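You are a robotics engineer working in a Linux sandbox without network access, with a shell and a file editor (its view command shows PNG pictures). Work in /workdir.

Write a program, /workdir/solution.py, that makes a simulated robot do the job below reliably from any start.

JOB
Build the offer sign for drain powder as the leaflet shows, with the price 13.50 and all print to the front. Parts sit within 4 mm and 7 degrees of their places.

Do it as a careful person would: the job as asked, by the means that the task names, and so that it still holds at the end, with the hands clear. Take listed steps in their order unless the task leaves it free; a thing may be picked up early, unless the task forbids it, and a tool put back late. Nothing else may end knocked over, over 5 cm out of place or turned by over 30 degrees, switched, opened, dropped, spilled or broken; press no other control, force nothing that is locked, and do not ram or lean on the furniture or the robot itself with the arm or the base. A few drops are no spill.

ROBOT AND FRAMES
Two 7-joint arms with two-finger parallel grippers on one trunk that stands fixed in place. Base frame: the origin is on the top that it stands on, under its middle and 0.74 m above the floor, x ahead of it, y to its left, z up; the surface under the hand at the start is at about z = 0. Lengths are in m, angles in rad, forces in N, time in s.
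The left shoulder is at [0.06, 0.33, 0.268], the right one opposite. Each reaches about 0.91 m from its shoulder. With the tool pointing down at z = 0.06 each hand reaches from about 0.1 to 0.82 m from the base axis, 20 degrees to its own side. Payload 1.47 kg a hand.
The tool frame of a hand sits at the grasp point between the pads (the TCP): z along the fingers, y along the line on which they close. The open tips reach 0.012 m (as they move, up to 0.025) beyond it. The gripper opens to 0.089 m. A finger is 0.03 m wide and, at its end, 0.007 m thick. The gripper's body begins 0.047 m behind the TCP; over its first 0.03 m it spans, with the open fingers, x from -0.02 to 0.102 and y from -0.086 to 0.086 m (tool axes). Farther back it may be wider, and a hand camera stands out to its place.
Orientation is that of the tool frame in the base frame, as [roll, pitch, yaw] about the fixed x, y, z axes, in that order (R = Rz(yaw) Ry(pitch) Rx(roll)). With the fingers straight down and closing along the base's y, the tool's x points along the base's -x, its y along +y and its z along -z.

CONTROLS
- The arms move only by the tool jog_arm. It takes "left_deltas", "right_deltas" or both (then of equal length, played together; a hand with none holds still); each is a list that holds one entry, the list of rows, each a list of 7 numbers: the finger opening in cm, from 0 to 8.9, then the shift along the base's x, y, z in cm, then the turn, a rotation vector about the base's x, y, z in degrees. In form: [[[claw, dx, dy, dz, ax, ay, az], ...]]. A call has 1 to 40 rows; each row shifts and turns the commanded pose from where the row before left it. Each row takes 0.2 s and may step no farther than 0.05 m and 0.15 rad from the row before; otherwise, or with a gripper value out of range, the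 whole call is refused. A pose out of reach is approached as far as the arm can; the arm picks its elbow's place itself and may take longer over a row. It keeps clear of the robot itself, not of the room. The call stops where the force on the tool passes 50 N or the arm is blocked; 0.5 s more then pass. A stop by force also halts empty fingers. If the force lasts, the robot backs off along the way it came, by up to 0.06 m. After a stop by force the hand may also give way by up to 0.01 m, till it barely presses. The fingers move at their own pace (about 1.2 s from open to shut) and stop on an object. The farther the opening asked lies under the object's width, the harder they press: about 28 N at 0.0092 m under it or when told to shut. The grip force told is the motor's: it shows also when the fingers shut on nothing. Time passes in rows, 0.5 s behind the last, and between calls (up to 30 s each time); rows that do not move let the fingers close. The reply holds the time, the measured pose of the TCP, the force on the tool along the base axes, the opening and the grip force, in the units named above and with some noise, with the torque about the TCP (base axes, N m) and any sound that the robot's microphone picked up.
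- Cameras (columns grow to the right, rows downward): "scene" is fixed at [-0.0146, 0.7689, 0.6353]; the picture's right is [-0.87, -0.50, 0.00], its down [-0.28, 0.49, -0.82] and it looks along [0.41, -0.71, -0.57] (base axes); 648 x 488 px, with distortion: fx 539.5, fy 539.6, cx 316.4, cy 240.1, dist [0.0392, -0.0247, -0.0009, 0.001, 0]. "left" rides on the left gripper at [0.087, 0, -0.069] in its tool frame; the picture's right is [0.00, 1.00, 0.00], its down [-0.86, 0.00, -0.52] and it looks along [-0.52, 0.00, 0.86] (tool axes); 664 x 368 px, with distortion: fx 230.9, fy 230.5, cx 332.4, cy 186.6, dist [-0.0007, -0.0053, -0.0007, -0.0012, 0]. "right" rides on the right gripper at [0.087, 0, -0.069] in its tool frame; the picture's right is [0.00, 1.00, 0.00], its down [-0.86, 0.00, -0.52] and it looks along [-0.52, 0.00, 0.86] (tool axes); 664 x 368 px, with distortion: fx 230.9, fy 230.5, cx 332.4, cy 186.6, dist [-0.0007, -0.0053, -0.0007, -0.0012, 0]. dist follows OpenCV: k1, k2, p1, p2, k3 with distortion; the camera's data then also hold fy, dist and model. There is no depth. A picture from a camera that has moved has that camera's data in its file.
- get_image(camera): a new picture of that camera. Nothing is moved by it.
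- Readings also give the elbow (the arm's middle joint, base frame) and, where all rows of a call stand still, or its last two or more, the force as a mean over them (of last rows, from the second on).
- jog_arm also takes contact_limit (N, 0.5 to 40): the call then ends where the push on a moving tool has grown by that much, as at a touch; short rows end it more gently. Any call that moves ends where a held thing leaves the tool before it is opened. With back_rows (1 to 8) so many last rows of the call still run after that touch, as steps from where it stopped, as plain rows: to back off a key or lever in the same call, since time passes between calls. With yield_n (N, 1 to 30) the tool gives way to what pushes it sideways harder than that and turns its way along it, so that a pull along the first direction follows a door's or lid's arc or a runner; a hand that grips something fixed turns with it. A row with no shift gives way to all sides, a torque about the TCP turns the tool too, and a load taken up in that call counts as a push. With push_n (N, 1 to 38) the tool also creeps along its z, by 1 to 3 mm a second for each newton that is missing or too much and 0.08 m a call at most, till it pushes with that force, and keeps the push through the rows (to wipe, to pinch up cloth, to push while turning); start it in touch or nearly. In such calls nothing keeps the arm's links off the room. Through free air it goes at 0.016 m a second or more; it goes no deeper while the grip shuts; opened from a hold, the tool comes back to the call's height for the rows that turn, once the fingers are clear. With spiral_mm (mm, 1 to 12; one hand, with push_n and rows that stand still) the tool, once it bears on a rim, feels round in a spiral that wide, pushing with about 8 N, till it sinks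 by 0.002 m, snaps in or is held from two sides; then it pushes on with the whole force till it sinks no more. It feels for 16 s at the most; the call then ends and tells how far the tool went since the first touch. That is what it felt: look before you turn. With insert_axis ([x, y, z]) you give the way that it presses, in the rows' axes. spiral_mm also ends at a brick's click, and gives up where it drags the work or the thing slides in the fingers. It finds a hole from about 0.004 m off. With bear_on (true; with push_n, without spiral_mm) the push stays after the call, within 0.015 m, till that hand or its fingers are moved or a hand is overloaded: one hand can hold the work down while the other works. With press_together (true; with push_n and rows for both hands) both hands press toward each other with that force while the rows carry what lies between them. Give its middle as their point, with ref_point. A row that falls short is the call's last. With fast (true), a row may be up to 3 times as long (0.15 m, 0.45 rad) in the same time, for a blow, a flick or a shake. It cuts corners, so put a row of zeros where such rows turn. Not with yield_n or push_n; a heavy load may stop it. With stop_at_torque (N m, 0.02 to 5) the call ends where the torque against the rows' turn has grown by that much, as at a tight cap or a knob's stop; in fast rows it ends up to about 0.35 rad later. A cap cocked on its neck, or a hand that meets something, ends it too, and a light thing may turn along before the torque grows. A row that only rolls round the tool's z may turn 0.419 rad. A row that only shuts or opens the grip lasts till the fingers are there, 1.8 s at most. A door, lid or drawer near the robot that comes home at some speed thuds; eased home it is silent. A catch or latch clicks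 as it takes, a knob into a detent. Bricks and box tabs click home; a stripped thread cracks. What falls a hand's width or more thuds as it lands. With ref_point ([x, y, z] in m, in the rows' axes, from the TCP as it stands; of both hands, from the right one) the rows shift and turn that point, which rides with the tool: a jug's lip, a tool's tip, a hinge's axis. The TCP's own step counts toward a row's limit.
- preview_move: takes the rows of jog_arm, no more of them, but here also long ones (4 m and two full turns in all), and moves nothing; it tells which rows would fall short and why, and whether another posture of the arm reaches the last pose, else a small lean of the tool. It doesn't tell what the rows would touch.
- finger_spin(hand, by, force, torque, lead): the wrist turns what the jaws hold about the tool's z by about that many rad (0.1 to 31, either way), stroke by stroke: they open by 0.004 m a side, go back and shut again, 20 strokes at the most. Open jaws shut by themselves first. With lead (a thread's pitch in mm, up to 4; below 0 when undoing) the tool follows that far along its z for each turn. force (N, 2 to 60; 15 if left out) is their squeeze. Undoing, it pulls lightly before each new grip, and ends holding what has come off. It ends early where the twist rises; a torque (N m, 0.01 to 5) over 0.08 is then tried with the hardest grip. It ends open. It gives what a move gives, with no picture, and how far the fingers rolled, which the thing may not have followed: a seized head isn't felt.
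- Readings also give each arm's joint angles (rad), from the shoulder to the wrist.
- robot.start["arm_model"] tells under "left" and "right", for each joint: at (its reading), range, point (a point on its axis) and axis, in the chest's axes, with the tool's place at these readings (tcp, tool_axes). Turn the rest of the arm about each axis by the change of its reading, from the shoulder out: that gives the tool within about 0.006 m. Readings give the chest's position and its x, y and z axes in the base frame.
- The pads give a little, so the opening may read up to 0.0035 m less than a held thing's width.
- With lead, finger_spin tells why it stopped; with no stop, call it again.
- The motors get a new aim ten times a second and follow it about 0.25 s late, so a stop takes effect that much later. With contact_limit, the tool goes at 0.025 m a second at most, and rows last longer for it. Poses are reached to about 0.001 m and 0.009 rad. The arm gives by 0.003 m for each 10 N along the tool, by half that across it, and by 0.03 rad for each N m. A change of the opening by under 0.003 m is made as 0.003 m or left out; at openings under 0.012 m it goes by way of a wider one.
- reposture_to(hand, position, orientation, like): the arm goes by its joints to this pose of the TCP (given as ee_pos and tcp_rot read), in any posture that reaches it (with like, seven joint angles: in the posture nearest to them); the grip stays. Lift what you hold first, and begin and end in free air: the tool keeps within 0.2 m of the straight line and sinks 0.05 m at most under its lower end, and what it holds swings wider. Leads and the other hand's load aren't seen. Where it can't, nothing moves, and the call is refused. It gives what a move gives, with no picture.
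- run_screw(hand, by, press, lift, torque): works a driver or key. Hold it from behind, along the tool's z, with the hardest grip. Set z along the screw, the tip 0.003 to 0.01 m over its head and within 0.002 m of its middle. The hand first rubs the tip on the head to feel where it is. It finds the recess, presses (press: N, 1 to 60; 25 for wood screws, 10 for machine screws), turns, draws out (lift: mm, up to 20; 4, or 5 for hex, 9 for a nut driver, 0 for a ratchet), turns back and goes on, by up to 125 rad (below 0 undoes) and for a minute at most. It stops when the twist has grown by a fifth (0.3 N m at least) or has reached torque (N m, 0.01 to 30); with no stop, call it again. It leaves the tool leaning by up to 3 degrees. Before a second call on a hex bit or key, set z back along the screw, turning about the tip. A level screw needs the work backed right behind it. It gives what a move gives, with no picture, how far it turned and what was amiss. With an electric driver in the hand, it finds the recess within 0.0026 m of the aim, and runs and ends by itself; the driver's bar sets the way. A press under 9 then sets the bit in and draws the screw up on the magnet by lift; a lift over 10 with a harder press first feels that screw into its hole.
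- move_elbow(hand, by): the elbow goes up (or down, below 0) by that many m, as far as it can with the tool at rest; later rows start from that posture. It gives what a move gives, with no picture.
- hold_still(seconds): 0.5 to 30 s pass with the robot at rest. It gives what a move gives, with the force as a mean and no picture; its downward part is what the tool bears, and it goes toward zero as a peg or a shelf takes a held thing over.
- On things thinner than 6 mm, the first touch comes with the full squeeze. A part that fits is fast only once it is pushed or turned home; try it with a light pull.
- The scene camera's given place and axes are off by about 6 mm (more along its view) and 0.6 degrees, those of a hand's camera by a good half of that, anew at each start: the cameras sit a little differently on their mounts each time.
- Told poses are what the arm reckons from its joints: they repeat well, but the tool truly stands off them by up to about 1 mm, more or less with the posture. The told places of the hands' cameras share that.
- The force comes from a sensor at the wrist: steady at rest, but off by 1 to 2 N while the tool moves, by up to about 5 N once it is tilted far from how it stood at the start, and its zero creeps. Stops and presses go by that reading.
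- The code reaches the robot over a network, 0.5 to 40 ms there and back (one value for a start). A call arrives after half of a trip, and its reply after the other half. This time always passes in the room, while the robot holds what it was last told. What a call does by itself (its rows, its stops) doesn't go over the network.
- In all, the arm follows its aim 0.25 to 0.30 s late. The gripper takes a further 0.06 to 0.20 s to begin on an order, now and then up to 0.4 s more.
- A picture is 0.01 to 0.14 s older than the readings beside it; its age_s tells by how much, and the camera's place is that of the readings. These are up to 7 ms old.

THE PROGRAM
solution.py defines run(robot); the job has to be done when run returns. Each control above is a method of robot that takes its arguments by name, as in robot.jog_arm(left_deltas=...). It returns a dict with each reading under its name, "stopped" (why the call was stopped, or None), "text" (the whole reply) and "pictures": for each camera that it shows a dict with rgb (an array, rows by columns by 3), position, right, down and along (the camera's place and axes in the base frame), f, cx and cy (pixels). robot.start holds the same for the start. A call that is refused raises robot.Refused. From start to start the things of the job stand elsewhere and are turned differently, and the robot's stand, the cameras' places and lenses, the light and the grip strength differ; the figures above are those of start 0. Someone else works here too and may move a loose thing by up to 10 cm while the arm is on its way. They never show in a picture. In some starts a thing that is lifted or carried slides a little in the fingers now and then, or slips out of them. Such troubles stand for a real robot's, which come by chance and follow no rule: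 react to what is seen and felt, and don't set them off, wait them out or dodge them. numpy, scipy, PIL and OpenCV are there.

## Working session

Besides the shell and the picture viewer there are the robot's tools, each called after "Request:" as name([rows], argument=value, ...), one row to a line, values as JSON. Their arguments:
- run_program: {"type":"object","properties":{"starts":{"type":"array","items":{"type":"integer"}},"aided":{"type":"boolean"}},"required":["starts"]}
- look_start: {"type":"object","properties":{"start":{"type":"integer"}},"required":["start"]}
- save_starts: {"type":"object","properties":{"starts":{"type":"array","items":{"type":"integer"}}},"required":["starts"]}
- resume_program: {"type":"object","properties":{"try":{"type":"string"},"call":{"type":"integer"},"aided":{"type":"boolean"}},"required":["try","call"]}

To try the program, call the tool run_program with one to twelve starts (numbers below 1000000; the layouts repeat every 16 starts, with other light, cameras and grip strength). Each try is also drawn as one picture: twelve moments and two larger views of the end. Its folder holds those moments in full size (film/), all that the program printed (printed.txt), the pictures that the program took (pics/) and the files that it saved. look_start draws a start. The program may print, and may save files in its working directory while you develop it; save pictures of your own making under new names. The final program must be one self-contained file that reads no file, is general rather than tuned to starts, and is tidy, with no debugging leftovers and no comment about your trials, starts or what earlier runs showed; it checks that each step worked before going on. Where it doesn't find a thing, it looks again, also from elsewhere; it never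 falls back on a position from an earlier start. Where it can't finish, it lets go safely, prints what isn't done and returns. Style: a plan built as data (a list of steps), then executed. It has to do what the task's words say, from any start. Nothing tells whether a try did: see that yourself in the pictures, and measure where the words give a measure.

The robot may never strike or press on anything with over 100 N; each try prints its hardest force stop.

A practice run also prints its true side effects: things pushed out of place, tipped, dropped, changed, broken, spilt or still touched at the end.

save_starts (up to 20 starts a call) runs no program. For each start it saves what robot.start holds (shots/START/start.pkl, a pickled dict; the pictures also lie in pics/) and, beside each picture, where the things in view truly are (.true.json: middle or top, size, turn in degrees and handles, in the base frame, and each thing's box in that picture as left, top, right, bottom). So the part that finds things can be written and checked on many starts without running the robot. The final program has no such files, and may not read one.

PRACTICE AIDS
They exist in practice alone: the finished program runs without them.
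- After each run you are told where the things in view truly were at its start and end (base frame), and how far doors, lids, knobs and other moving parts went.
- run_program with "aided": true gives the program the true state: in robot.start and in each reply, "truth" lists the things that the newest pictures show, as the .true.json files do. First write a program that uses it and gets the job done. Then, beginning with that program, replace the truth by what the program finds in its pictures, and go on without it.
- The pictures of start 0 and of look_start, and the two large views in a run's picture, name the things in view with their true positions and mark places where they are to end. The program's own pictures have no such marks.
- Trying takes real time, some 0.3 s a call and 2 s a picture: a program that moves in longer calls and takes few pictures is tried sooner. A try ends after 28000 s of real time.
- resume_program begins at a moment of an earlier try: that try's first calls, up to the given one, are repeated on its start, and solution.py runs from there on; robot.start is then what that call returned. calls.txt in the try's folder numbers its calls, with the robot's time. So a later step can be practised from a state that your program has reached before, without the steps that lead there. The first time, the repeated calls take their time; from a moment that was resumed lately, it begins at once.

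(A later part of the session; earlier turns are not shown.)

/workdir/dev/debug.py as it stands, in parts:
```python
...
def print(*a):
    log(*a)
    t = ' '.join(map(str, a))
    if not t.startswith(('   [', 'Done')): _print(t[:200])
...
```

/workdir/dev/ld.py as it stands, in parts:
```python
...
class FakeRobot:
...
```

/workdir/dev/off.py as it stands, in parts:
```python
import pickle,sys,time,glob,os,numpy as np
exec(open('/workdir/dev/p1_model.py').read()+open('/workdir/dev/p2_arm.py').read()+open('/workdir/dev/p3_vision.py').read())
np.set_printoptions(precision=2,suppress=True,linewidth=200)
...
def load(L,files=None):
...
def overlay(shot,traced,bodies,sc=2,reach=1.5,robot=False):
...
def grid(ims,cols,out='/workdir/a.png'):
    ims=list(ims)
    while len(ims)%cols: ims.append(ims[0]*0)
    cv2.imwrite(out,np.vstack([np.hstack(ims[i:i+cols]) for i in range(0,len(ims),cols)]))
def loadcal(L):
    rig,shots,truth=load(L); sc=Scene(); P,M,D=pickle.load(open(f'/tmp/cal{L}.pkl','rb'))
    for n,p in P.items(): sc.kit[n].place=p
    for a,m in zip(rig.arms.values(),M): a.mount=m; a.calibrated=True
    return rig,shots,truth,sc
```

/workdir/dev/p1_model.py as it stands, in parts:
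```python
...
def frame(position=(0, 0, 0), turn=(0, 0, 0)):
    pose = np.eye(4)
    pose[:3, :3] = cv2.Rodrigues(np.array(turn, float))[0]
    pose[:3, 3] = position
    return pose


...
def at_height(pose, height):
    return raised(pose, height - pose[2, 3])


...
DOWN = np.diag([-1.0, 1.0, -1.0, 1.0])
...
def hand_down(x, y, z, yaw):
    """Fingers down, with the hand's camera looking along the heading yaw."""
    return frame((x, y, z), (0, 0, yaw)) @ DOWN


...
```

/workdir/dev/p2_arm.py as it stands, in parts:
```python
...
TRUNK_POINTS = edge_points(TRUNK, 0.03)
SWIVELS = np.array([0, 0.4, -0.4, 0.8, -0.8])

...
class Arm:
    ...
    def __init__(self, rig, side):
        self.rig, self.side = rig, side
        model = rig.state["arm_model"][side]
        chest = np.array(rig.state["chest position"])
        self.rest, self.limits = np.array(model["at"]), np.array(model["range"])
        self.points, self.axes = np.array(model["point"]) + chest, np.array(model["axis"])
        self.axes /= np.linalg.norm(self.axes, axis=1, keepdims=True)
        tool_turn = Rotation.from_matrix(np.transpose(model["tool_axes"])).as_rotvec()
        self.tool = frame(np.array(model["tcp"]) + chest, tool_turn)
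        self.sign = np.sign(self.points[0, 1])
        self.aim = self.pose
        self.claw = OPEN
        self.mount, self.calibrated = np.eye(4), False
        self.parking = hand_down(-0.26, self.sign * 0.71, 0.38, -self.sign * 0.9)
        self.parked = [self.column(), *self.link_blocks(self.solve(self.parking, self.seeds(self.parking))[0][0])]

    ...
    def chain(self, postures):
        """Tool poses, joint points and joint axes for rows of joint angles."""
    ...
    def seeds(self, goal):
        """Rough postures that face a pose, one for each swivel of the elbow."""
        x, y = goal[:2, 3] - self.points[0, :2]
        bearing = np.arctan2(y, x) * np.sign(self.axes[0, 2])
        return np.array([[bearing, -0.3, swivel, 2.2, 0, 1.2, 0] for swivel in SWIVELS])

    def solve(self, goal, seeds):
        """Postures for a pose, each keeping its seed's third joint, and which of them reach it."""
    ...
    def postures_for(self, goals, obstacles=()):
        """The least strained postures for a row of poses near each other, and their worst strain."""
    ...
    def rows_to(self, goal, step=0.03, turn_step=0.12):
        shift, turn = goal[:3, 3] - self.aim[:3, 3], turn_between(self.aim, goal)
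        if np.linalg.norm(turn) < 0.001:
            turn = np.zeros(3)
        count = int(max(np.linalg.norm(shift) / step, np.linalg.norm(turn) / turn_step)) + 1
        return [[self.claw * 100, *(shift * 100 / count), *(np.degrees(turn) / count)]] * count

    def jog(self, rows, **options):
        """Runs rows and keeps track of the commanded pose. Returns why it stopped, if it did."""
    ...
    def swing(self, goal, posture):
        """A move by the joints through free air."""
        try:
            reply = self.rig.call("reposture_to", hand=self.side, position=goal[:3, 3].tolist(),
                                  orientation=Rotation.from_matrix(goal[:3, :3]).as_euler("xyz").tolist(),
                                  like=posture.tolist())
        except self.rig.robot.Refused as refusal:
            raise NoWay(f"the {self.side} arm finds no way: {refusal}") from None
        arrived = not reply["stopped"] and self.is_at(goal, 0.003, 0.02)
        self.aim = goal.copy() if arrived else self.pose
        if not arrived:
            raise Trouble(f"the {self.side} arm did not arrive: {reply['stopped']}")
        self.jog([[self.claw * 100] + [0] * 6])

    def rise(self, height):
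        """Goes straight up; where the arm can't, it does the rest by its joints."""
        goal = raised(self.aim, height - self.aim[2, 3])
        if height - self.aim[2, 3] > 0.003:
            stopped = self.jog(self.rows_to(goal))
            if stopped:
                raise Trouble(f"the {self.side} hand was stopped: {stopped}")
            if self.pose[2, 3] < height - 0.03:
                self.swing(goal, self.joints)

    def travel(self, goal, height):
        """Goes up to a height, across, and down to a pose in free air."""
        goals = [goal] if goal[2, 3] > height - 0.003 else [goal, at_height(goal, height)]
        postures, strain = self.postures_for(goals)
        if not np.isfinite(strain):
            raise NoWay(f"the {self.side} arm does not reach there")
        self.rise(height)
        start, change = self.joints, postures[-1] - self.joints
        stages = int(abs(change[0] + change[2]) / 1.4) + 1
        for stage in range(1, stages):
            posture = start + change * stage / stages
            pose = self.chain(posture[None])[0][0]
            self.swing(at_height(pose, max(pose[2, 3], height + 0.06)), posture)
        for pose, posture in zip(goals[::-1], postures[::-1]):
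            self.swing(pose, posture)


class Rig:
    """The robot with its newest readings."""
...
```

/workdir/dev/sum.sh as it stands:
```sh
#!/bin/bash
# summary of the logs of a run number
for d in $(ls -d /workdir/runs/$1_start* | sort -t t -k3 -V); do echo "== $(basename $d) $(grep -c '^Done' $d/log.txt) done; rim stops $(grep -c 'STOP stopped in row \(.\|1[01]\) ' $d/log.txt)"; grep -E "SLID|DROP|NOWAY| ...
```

```bash
cd /workdir; dev/sum.sh 020 330
```

```text
== 020_start2 10 done; rim stops 0
   [137] follow False head by [0. 0. 0.] 0.08 head err [68.4 10.1 -0.3] yaw 0.7 tilt 0 |
the head has been moved; trying again
   [239] SLID figure 3 [ 0.8  0.2 -1.9] tilt 0 t 336.4
   [357] follow False base by [0. 0. 0.] 0.96 base err [0.4 0.1 0.2] yaw 0.0 tilt 0 | 0.00 post err [0.4 0.2 0.6] yaw 0.4 tilt 0 | 0.90 head err [ 0.6 -0.1  1. ] yaw 0.2 tilt 0 |
the base has been moved; trying again
   [375] SLID offer card [-0.4  0.2 -3.5] tilt 1 t 514.6
== 020_start4 4 done; rim stops 1
   [95] SLID drain powder card [ -0.4   0.4 -27. ] tilt 0 t 132.6
   [163] SLID head [-0.1  0.1 -2.6] tilt 2 t 224.0
DROP figure 1 [437.8 345.   99.3] 0.0 t 252.4
   [-] [{'name': 'figure one tile', 'centre': [0.437, 0.345, 0.038], 'size': [0.034, 0.005, 0.066], 'yaw': -94.0, 'tilt': 0, 'foot_top_z': [0.005, 0.071]}]
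== 020_start6 3 done; rim stops 4
   [135] SLID post [ 0.8 -0.  -1.8] tilt 0 t 177.4
   [-] CANNOT left [ 134.1 -223.5   34. ] left hand would fall short: row 3, 4, 5 (row 3: the arm would meet the robot's body; short by 0.022 m and 0.0 rad; no clear posture reaches the last pose from here; it does with the tool turned by [-0.262, 0.017, 0.0] rad about the base axes)
   [-] NOWAY left [ 134.1 -223.5  249.2] [-0. -0. -1.] [ 1.4  0.3  0.1  1.7 -0.   1.1  1.4] every row is in reach
DROP head [ 151.1 -223.3  210.1] 0.0 t 260.4
   [-] [{'name': 'sign head', 'centre': [0.116, -0.225, 0.02], 'size': [0.172, 0.034, 0.04], 'yaw': 176.0, 'tilt': 0, 'foot_top_z': [0.0, 0.04]}]
== 020_start8 10 done; rim stops 0
== 020_start11 3 done; rim stops 0
   [-] NOWAY left [ 217.8 -317.7  249.2] [ 0. -0. -1.] [ 1.3  0.8  0.   0.8  0.   1.5 -0.6] left hand would fall short: row 8 (row 8: the arm would meet the other arm; short by 0.009 m and 0.017 rad; no clear posture reaches the last pose from here; it does with the tool turned by [-0.244, 0.087, 0.0] rad about the base axes)
the left arm did not arrive: stopped (left hand): the arm was blocked (hand on something outside); the commanded pose is now the measured one; trying again
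   [-] NOWAY left [ 217.8 -317.7  252.2] [ 0. -0. -1.] [ 1.3  0.8  0.   0.8  0.   1.5 -0.6] every row is in reach
   [-] NOWAY left [ 207.9 -346.   252.5] [-0.1 -0.2 -1. ] [ 1.1  0.7  0.4  1.2 -0.1  1.1 -0.5] every row is in reach
   [-] NOWAY left [ 217.8 -317.7  179.2] [ 0. -0. -1.] [1.3 0.8 0.  1.1 0.  1.3 2.6] left hand would fall short: row 1 (row 1: the arm would meet the other arm; short by 0.021 m and 0.0 rad; no clear posture reaches the last pose from here; it does with the tool turned by [-0.244, 0.087, 0.0] rad about the base axes)
   [-] NOWAY left [ 211.8 -334.7  252.5] [-0.1 -0.2 -1. ] [ 1.3  0.6  0.   1.2  0.2  1.1 -0.7] left hand would fall short: row 1, 2, 3, 4, 5, 6, 7, 8, 9, 10, 11 (row 1: the arm would meet the other arm; short by 0.001 m and 0.209 rad; no clear posture reaches the last pose from here; it does with the tool turned by [-0.244, 0.08
   [-] NOWAY left [ 217.8 -317.7  182.5] [-0.1 -0.2 -1. ] [ 1.3  0.6  0.   1.5  0.2  0.9 -0.7] left hand would fall short: row 1 (row 1: the arm would meet the other arm; short by 0.069 m and 0.0 rad; no clear posture reaches the last pose from here; it does with the tool turned by [-0.244, 0.087, 0.0] rad about the base axes)
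   [-] NOWAY left [ 203.9 -357.3  252.5] [-0.1 -0.2 -1. ] [ 1.1  0.7  0.4  1.1 -0.1  1.2 -0.5] left hand would fall short: row 1 (row 1: the arm would meet the other arm; short by 0.041 m and 0.0 rad; no clear posture reaches the last pose from here)
   [-] NOWAY left [ 207.9 -346.   183.8] [-0.2 -0.5 -0.9] [ 1.3  0.5  0.   1.6  0.5  0.6 -1. ] left hand would fall short: row 1 (row 1: the arm would meet the other arm; short by 0.054 m and 0.0 rad; no clear posture reaches the last pose from here; it does with the tool turned by [-0.244, 0.087, 0.0] rad about the base axes)
   [-] NOWAY left [ 211.8 -334.7  183.8] [-0.2 -0.5 -0.9] [ 1.3  0.5  0.   1.7  0.5  0.6 -1. ] left hand would fall short: row 1 (row 1: the arm would meet the other arm; short by 0.042 m and 0.0 rad; no clear posture reaches the last pose from here; it does with the tool turned by [-0.244, 0.087, 0.0] rad about the base axes)
   [-] NOWAY left [ 203.9 -357.3  253.8] [-0.2 -0.5 -0.9] [ 1.3  0.5  0.   1.5  0.4  0.8 -0.9] left hand would fall short: row 1 (row 1: the arm would meet the other arm; short by 0.012 m and 0.0 rad; no clear posture reaches the last pose from here)
   [-] NOWAY left [ 197.9 -374.3  253.8] [-0.1 -0.2 -1. ] [ 1.1  0.8  0.4  0.9 -0.2  1.2 -0.5] left hand would fall short: row 1 (row 1: the arm would meet the other arm; short by 0.028 m and 0.175 rad; no clear posture reaches the last pose from here)
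   [-] NOWAY left [ 193.2 -179.6  258.8] [-0.   0.5 -0.9] [ 1.6  0.8 -0.4  0.9  0.1  2.   2.8] left hand would fall short: row 2, 3, 4, 5, 6, 7, 8, 9, 10 (row 2: the arm would meet the other arm; short by 0.015 m and 0.297 rad; another posture of the arm reaches the last pose)
the left arm finds no way: it found no way there; nothing moved; trying again
   [-] NOWAY left [ 193.2 -179.6  259.7] [-0.   0.5 -0.9] [ 1.6  0.8 -0.4  0.9  0.1  2.   2.8] left hand would fall short: row 2, 3, 4, 5, 6, 7, 8, 9, 10 (row 2: the arm would meet the other arm; short by 0.015 m and 0.297 rad; another posture of the arm reaches the last pose)
the left arm finds no way: it found no way there; nothing moved; trying again
   [-] NOWAY left [ 193.2 -179.6  259.7] [-0.   0.5 -0.9] [ 1.6  0.8 -0.4  0.9  0.1  2.   2.8] left hand would fall short: row 2, 3, 4, 5, 6, 7, 8, 9, 10 (row 2: the arm would meet the other arm; short by 0.015 m and 0.297 rad; another posture of the arm reaches the last pose)
the left arm finds no way: it found no way there; nothing moved; trying again
Stopped, as it failed four times. Not done: fit the head, fit the figure 1, fit the figure 3, fit the figure 5, fit the figure 0, fit the offer card, check the sign.
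== 020_start14 10 done; rim stops 0
   [220] SLID figure 3 [-0.4 -0.5  1.5] tilt 0 t 301.4
== 020_start15 1 done; rim stops 1
DROP drain powder card [ 402.2 -313.4   91.1] 0.0 t 128.9
   [-] [{'name': 'drain powder card', 'centre': [0.401, -0.312, 0.036], 'size': [0.1, 0.003, 0.052], 'yaw': -85.0, 'tilt': 1, 'foot_top_z': [0.01, 0.062]}]
== 020_start29 3 done; rim stops 0
   [-] NOWAY right [ 240.7 -197.9  258.6] [-0.   0.5 -0.9] [-0.6 -1.3  0.4  2.8  0.8  1.8 -2. ] right hand would fall short: row 3, 4, 5 (row 3: the arm would meet the robot's body; short by 0.043 m and 0.175 rad; another posture of the arm reaches the last pose)
the right arm finds no way: it found no way there; nothing moved; trying again
   [-] NOWAY right [ 240.7 -197.9  258.6] [-0.   0.5 -0.9] [-0.6 -1.3  0.4  2.8  0.8  1.8 -2. ] right hand would fall short: row 3, 4, 5 (row 3: the arm would meet the robot's body; short by 0.043 m and 0.175 rad; another posture of the arm reaches the last pose)
the right arm finds no way: it found no way there; nothing moved; trying again
   [-] NOWAY right [ 240.7 -197.9  258.6] [-0.   0.5 -0.9] [-0.6 -1.3  0.4  2.8  0.8  1.8 -2. ] right hand would fall short: row 3, 4, 5 (row 3: the arm would meet the robot's body; short by 0.043 m and 0.175 rad; another posture of the arm reaches the last pose)
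the right arm finds no way: it found no way there; nothing moved; trying again
   [-] NOWAY right [ 240.7 -197.9  258.6] [-0.   0.5 -0.9] [-0.6 -1.3  0.4  2.8  0.8  1.8 -2. ] right hand would fall short: row 3, 4, 5 (row 3: the arm would meet the robot's body; short by 0.043 m and 0.175 rad; another posture of the arm reaches the last pose)
the right arm finds no way: it found no way there; nothing moved; trying again
Stopped, as it failed four times. Not done: fit the head, fit the figure 1, fit the figure 3, fit the figure 5, fit the figure 0, fit the offer card, check the sign.
```

```bash
cd /workdir
sed -n '/Done: fit the post/,$p' runs/020_start11/log.txt | grep -v NOWAY | cut -c1-220 | head -40; grep -n "card holder" runs/020_start11/log.txt | cut -c1-150; python3 - <<'E'
import pickle,glob
for f in sorted(glob.glob('/workdir/runs/020_start11/s*.pkl'))[9:]:
    d=pickle.load(open(f,'rb')); t={x['name']:x for x in d['state']['truth']}
    print(f[-8:], d['state']['t'], [ (t[n]['centre'],t[n]['yaw']) for n in ('offer card',) if n in t], end='; ')
E
```

```text
Done: fit the post.
   [135] hold head left shift 0.03 tool z [ 0.  0. -1.] x [-1.  0.  0.]
   [147] hold head left shift 0.0 tool z [-0.3  0.  -1. ] x [-1.   0.   0.3]
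   [148] reposture_to STOP stopped (left hand): the arm was blocked (hand on something outside); the c [-0.2  0.  -0.2] [-3.5 -1.8 -0.4]
the left arm did not arrive: stopped (left hand): the arm was blocked (hand on something outside); the commanded pose is now the measured one; trying again
   [148] hold head left shift 0.03 tool z [ 0.  0. -1.] x [-1.  0.  0.]
   [149] hold head left shift 0.0 tool z [-0.3  0.  -1. ] x [-1.   0.   0.3]
   [150] hold head left shift 0.03 tool z [ 0.  0. -1.] x [ 1. -0.  0.]
   [153] hold head left shift 0.012 tool z [-0.3  0.  -1. ] x [-1.   0.   0.3]
   [154] hold head left shift 0.03 tool z [-0.3  0.  -1. ] x [-1.   0.   0.3]
   [157] hold head left shift -0.012 tool z [-0.3  0.  -1. ] x [-1.   0.   0.3]
   [158] hold head left shift 0.0 tool z [-0.5  0.  -0.9] x [-0.9  0.   0.5]
   [161] hold head left shift 0.012 tool z [-0.5  0.  -0.9] x [-0.9  0.   0.5]
   [164] hold head left shift -0.012 tool z [-0.5  0.  -0.9] x [-0.9  0.   0.5]
   [165] hold head left shift -0.03 tool z [-0.3  0.  -1. ] x [-1.   0.   0.3]
   [166] hold head left shift 0.03 tool z [-0.5  0.  -0.9] x [-0.9  0.   0.5]
   [172] follow True head by [-0.7 -0.1 -0.7] 1.00 head err [-0.9  0.9 -0.7] yaw -0.4 tilt 0 |
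   [175] follow True head by [-0.2 -0.5  0. ] 1.00 head err [-1.   0.4 -0.6] yaw -0.4 tilt 0 |
   [179] held head err [-0.1 -0.6 -0.6] yaw -0.4 tilt 0 w 0.0339
the left arm finds no way: it found no way there; nothing moved; trying again
the left arm finds no way: it found no way there; nothing moved; trying again
the left arm finds no way: it found no way there; nothing moved; trying again
Stopped, as it failed four times. Not done: fit the head, fit the figure 1, fit the figure 3, fit the figure 5, fit the figure 0, fit the offer card, check the sign.
4:   [61] search card holder 0.88 card holder err [ 0.   1.3 -0. ] yaw -0.2 tilt 0
10:   [74] follow True card holder by [-0.3 -1.1 -0.3] 0.97 card holder err [-0.2  0.1 -0.3] yaw -0.3 tilt 0 |
11:   [77] follow True card holder by [-0.1  0.6 -0.4] 1.00 card holder err [-0.2  0.6 -0.6] yaw -0.3 tilt 0 |
s061.pkl 76.5 [([0.387, -0.406, 0.067], -93.0)]; s067.pkl 93.2 [([0.387, -0.406, 0.067], -93.0)]; s074.pkl 102.9 [([0.387, -0.406, 0.067], -93.0)]; s077.pkl 105.4 [([0.387, -0.406, 0.067], -93.0)]; s081.pkl 109.9 [([0.387, -0.406, 0.067], -93.0)]; s088.pkl 118.6 [([0.387, -0.406, 0.067], -93.0)]; s091.pkl 121.1 [([0.387, -0.406, 0.067], -93.0)]; s096.pkl 128.8 [([0.387, -0.406, 0.067], -93.0)]; s113.pkl 154.7 [([0.387, -0.406, 0.067], -93.0)]; s116.pkl 156.7 [([0.387, -0.406, 0.067], -93.0)]; s120.pkl 161.4 [([0.387, -0.406, 0.067], -93.0)]; s127.pkl 169.6 [([0.387, -0.406, 0.067], -93.0)]; s130.pkl 172.1 [([0.387, -0.406, 0.067], -93.0)]; s135.pkl 183.0 [([0.387, -0.406, 0.067], -93.0)]; s172.pkl 261.6 [([0.322, -0.426, 0.066], -103.0)]; s175.pkl 264.2 [([0.322, -0.426, 0.066], -103.0)]; s179.pkl 268.9 [([0.322, -0.426, 0.066], -103.0)]; 
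```

View /workdir/runs/020_start11/film.png

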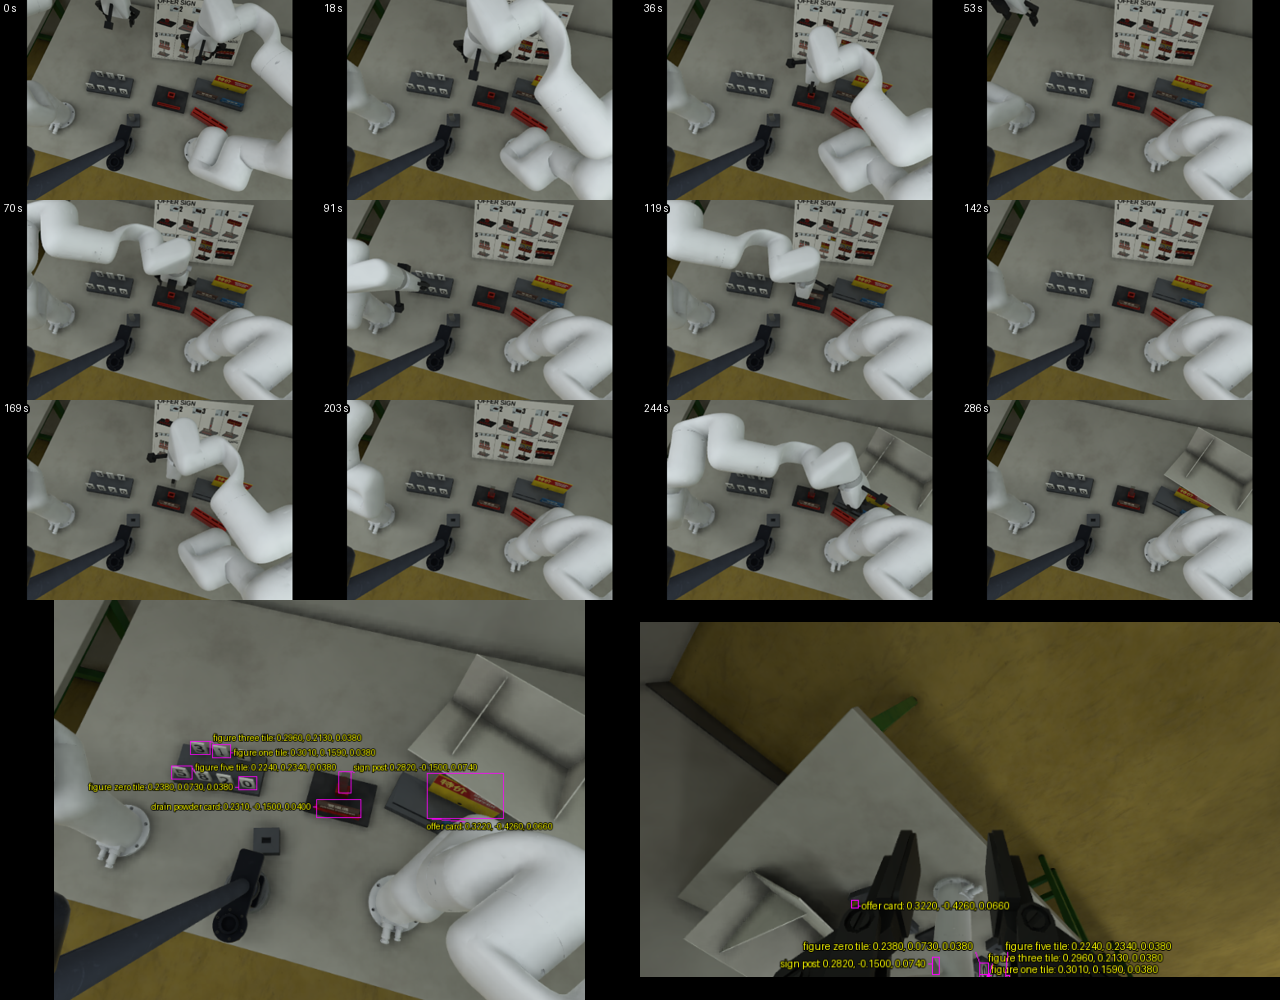

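```bash
cd /workdir
cat > dev/l1.py <<'E'
exec(open('/workdir/dev/off.py').read())
ims=[]
for L,n in [(0,'right1'),(8,'left1'),(13,'right1'),(14,'left1')]:
    rig,shots,truth,sc=loadcal(L); ims.append(overlay(shots[n],[],sc.bodies,1)); print(truth['leaflet'])
grid(ims,2)
E
python3 dev/l1.py
```

```text
{'name': 'leaflet', 'centre': [0.627, 0.025, 0.133], 'size': [0.42, 0.193, 0.265], 'yaw': -86.0, 'tilt': 0, 'foot_top_z': [0.0, 0.265]}
{'name': 'leaflet', 'centre': [0.51, 0.058, 0.133], 'size': [0.42, 0.193, 0.265], 'yaw': -91.0, 'tilt': 0, 'foot_top_z': [0.0, 0.265]}
{'name': 'leaflet', 'centre': [0.59, -0.305, 0.133], 'size': [0.42, 0.193, 0.265], 'yaw': -91.0, 'tilt': 0, 'foot_top_z': [0.0, 0.265]}
{'name': 'leaflet', 'centre': [0.656, 0.108, 0.133], 'size': [0.42, 0.193, 0.265], 'yaw': -95.0, 'tilt': 0, 'foot_top_z': [0.0, 0.265]}
```

View /workdir/a.png

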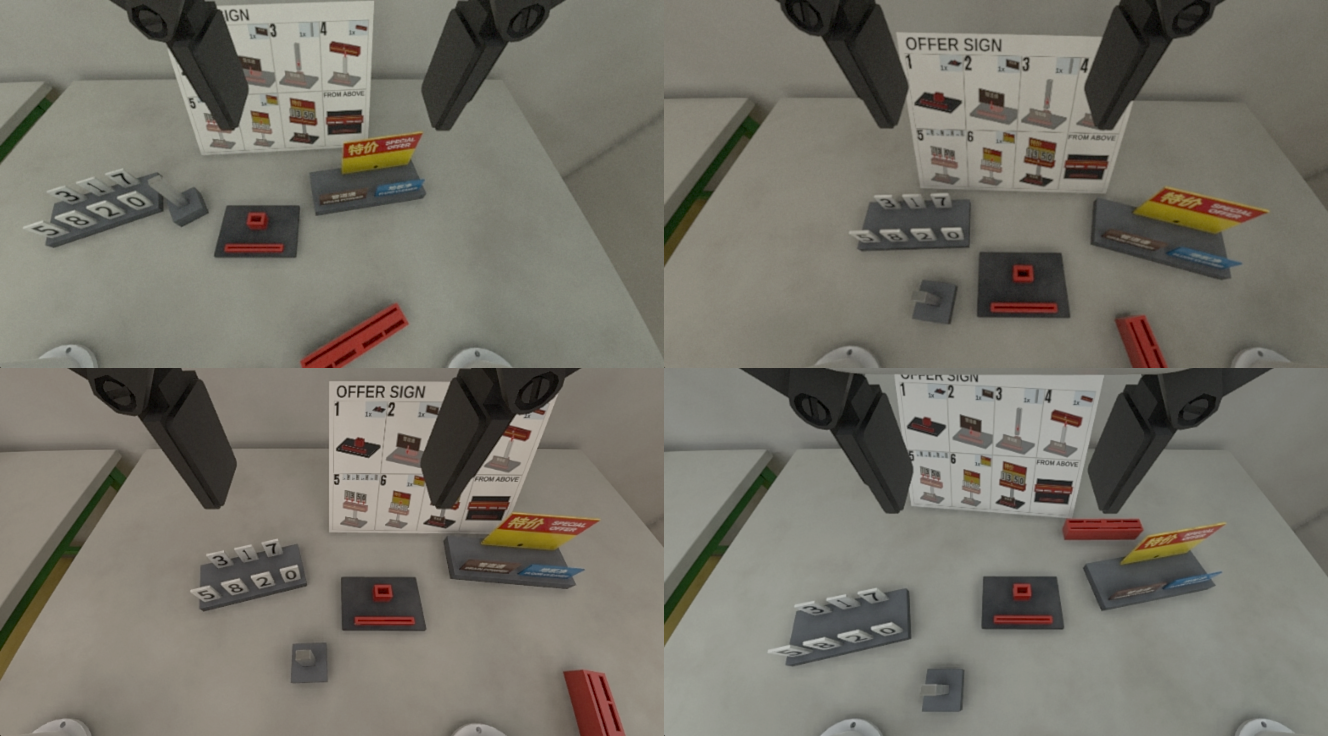

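```bash
cd /workdir && python3 - <<'E'
s=open('dev/p2_arm.py').read()
s=s.replace("hand_down(-0.26, self.sign * 0.71, 0.38, -self.sign * 0.9)","hand_down(-0.42, self.sign * 0.46, 0.38, -self.sign * 0.3)")
old=s[s.index("        start, change = self.joints"):s.index("        for pose, posture in zip(goals[::-1]")]
s=s.replace(old,"""        start, change = self.joints, postures[-1] - self.joints
        stages = int(abs(change[0] + change[2]) / 0.9) + 1
        for stage in range(1, stages):
            posture = start + change * stage / stages
            pose, shoulder = self.chain(posture[None])[0][0], self.points[0, :2]
            pose[:2, 3] = shoulder + SWING_RADIUS * (pose[:2, 3] - shoulder) / np.linalg.norm(pose[:2, 3] - shoulder)
            pose[2, 3] = max(pose[2, 3], height + 0.05)
            self.swing(pose, self.solve(pose, [posture])[0][0])
""")
s=s.replace("""        self.jog([[self.claw * 100] + [0] * 6])

    def rise""","""
    def rise""")
s=s.replace("""            self.swing(pose, posture)

""","""            self.swing(pose, posture)
        self.jog([[self.claw * 100] + [0] * 6])

""")
s=s.replace("SWIVELS =","SWING_RADIUS = 0.38\nSWIVELS =")
open('dev/p2_arm.py','w').write(s)
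E
cat dev/p1_model.py dev/p2_arm.py > solution.py && cat >> solution.py <<'E'

def run(robot):
    import re, time, pickle
    rig=Rig(robot); out=[]
    for a in rig.arms.values(): a.travel(a.parking,0.36)
    heads={11:(.208,-.347,71),13:(.109,-.514,-10),15:(.177,-.307,-66),5:(.216,-.392,-142),6:(.121,-.222,176)}
    t0=time.time()
    for arm in rig.arms.values():
        arm.travel(hand_down(.3,-.1 if arm.sign>0 else -.5,.33,-np.pi/2),.36)
        for L,(x,y,yaw) in heads.items():
            P=frame((x,y,0),(0,0,np.radians(yaw)))
            for pitch,shift,flip in itertools.product((-20,0,20,40,55),(0,.04,-.04),(0,np.pi)):
                hold=frame((shift,0,.034),(0,0,flip))@DOWN@frame(turn=(0,np.radians(pitch),0))
                res=[]
                for z in (.034,.14,.25):
                    g=at_height(P@hold,z)
                    if not arm.solve(g,arm.seeds(g))[1].any(): res.append('-'); continue
                    t=robot.preview_move(**{arm.side+'_deltas':[[[float(v) for v in r] for r in arm.rows_to(g,.1,.3)]]})['text']
                    res.append('x' if 'no clear' in t else 'p' if 'short' in t else 'O')
                    if z<.1 and res[-1]=='x': res+=['?','?']; break
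                out.append((L,arm.side,pitch,shift,flip,P@hold,res))
        arm.travel(arm.parking,.36)
    pickle.dump((out,{k:v for k,v in robot.start.items() if k!='pictures'}),open('probe.pkl','wb')); print(time.time()-t0)
E
```

```text
(no output)
```

Request:
run_program(starts=[0], aided=true)

```text
start 0: the program ran to its end; ended at 73 s after 464 calls; force stops 0; side effects: none; picture: runs/021_start0/film.png
truly, at the start (base frame, m): sign post middle [0.37, 0.211, 0.066], turned -57.0 degrees; sign head middle [0.133, -0.136, 0.02], turned -63.0 degrees; figure one tile middle [0.403, 0.403, 0.038], turned -68.0 degrees; figure three tile middle [0.382, 0.453, 0.038], turned -68.0 degrees; figure five tile middle [0.307, 0.451, 0.038], turned -68.0 degrees; figure zero tile middle [0.369, 0.301, 0.038], turned -68.0 degrees; offer card middle [0.465, -0.199, 0.067], turned -80.0 degrees; drain powder card middle [0.381, -0.123, 0.036], turned -80.0 degrees; leaflet middle [0.627, 0.025, 0.133], turned -86.0 degrees; figure seven tile middle [0.424, 0.353, 0.038], turned -68.0 degrees; figure two tile middle [0.349, 0.351, 0.038], turned -68.0 degrees; figure eight tile middle [0.328, 0.401, 0.038], turned -68.0 degrees; sign base middle [0.32, 0.05, 0.021], turned -90.0 degrees; figure holder middle [0.371, 0.389, 0.009], turned -68.0 degrees; card holder middle [0.425, -0.176, 0.011], turned -80.0 degrees; post holder middle [0.37, 0.211, 0.015], turned -57.0 degrees
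truly, at the end (base frame, m): sign post middle [0.37, 0.211, 0.066], turned -57.0 degrees; sign head middle [0.133, -0.136, 0.02], turned -63.0 degrees; figure one tile middle [0.403, 0.403, 0.038], turned -68.0 degrees; figure three tile middle [0.382, 0.453, 0.038], turned -68.0 degrees; figure five tile middle [0.307, 0.451, 0.038], turned -68.0 degrees; figure zero tile middle [0.369, 0.301, 0.038], turned -68.0 degrees; offer card middle [0.465, -0.199, 0.067], turned -80.0 degrees; drain powder card middle [0.381, -0.123, 0.036], turned -80.0 degrees
148.08998227119446
```

```bash
cd /workdir && cat > dev/h3.py <<'E'
exec(open('/workdir/dev/ld.py').read())
out,st=pickle.load(open(glob.glob('/workdir/runs/021_start0/probe.pkl')[0],'rb'))
r=FakeRobot(); r.start=st; rig=Rig(r)
from collections import defaultdict
T=defaultdict(list)
for L,side,pitch,shift,flip,g,res in out:
    mine=''.join('y' if np.isfinite(rig.arms[side].postures_for([at_height(g,z)])[1]) else 'n' for z in (.034,.14,.25))
    T[L,side,pitch].append(''.join(res)+'/'+mine)
for k,v in T.items():
    if any(x[0] in 'Op' or x[4]=='y' for x in v): print(k,' '.join(v))
E
python3 dev/h3.py
```

```text
(11, 'right', -20) -xp/nyy -OO/nyy -pp/nny OOO/yyy -pp/nyy -xO/nyy
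(11, 'right', 20) -OO/nyy -xO/nyy OOO/yyy -OO/nny -OO/nyy -OO/nyy
(11, 'right', 40) OOO/yyy x??/nyy OOO/yyy -OO/nyy x??/yyy x??/yyy
(11, 'right', 55) OOO/yyy x??/yyy OOO/yyy x??/yyy x??/yyy OOO/yyy
(13, 'right', -20) -pp/nyy OOO/yyy -pO/nyy OOO/yyy -pp/nyy OOO/yyy
(13, 'right', 0) -pO/nyy -OO/nyy pOO/nyy OOO/nyy -pO/nyy -OO/nyy
(13, 'right', 20) OOO/yyy -OO/nyy OOO/yyy -OO/nyy pOO/yyy -OO/nyy
(13, 'right', 40) OOO/yyy OOO/yyy OOO/yyy OOO/nyy OOO/yyy OOO/yyy
(13, 'right', 55) OOO/yyy OOO/yyy OOO/yyy OOO/yyy OOO/yyy OOO/yyy
(15, 'right', 40) x??/yyy -xx/nnn x??/yyy -xx/nnn x??/nnn x??/nnn
(15, 'right', 55) x??/yyy x??/nnn x??/yyy x??/nnn x??/nyy x??/yyy
(5, 'right', -20) OOO/yyy -pp/nny OOO/nyy -xp/nny OOO/yyy -pO/nyy
(5, 'right', 20) -OO/nny OOO/yyy -xO/nny OOO/nyy -OO/nyy OOO/yyy
(5, 'right', 40) -pO/nyy OOO/yyy x??/nyy OOO/yyy -pO/nny OOO/yyy
(5, 'right', 55) x??/yyy OOO/yyy x??/yyy OOO/yyy ppO/nny OOO/yyy
(6, 'right', -20) -pO/nyy --x/nnn -xx/nnn -xx/nnn OOO/yyy --O/nny
(6, 'right', 20) --x/nnn -pp/nyy -xx/nnn -xx/nnn --O/nny OOO/nyy
(6, 'right', 40) -xx/nnn x??/yyy x??/nnn x??/nnn -xx/nnn OOO/yyy
(6, 'right', 55) x??/nnn x??/yyy x??/nnn x??/nnn -xx/nnn OOO/yyy
(11, 'left', -20) ---/nnn x??/yyy ---/nnn OOO/yyy ---/nnn x??/yyy
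(11, 'left', 0) x??/yyn x??/yyn ppp/yyy OOO/yyy ---/nnn ---/nnn
(11, 'left', 20) x??/yyy ---/nnn ppp/yyy ---/nnn x??/yyy ---/nnn
(11, 'left', 40) ppx/yyy ---/nnn ppp/yyy ---/nnn x??/yyy ---/nnn
(11, 'left', 55) ppx/yyy ---/nnn ppp/yyy ---/nnn x??/yyy ---/nnn
(15, 'left', 0) x??/nnn x??/nny x??/yyn x??/yyn x??/nnn x??/nnn
(15, 'left', 55) ---/nnn x??/nnn ---/nnn x??/nnn ---/nnn x??/yyy
(5, 'left', -20) OO-/yyn ---/nnn O--/ynn ---/nnn OO-/yyn ---/nnn
(5, 'left', 0) ---/nnn ---/nnn ---/nnn ---/nnn O--/ynn p--/ynn
(5, 'left', 20) ---/nnn px-/yyn ---/nnn p--/ynn ---/nnn pp-/yyn
(5, 'left', 40) ---/nnn ppp/yyy ---/nnn pxx/yyy ---/nnn ppp/yyy
(5, 'left', 55) ---/nnn ppp/yyy ---/nnn ppx/yyy ---/nnn ppp/yyy
(6, 'left', -20) x??/yyy x??/nnn x??/nnn x??/nnn OOO/yyy x??/yyy
(6, 'left', 0) x??/nnn x??/nnn x??/nnn x??/nnn OOO/yyy ppp/yyy
(6, 'left', 20) x??/nnn x??/yyy x??/nnn x??/nnn x??/yyy ppp/yyy
(6, 'left', 40) x??/nnn x??/yyy x??/nnn x??/nnn x??/nnn ppp/yyy
(6, 'left', 55) x??/nnn x??/yyy x??/nnn x??/nnn x??/nnn ppp/yyy
```

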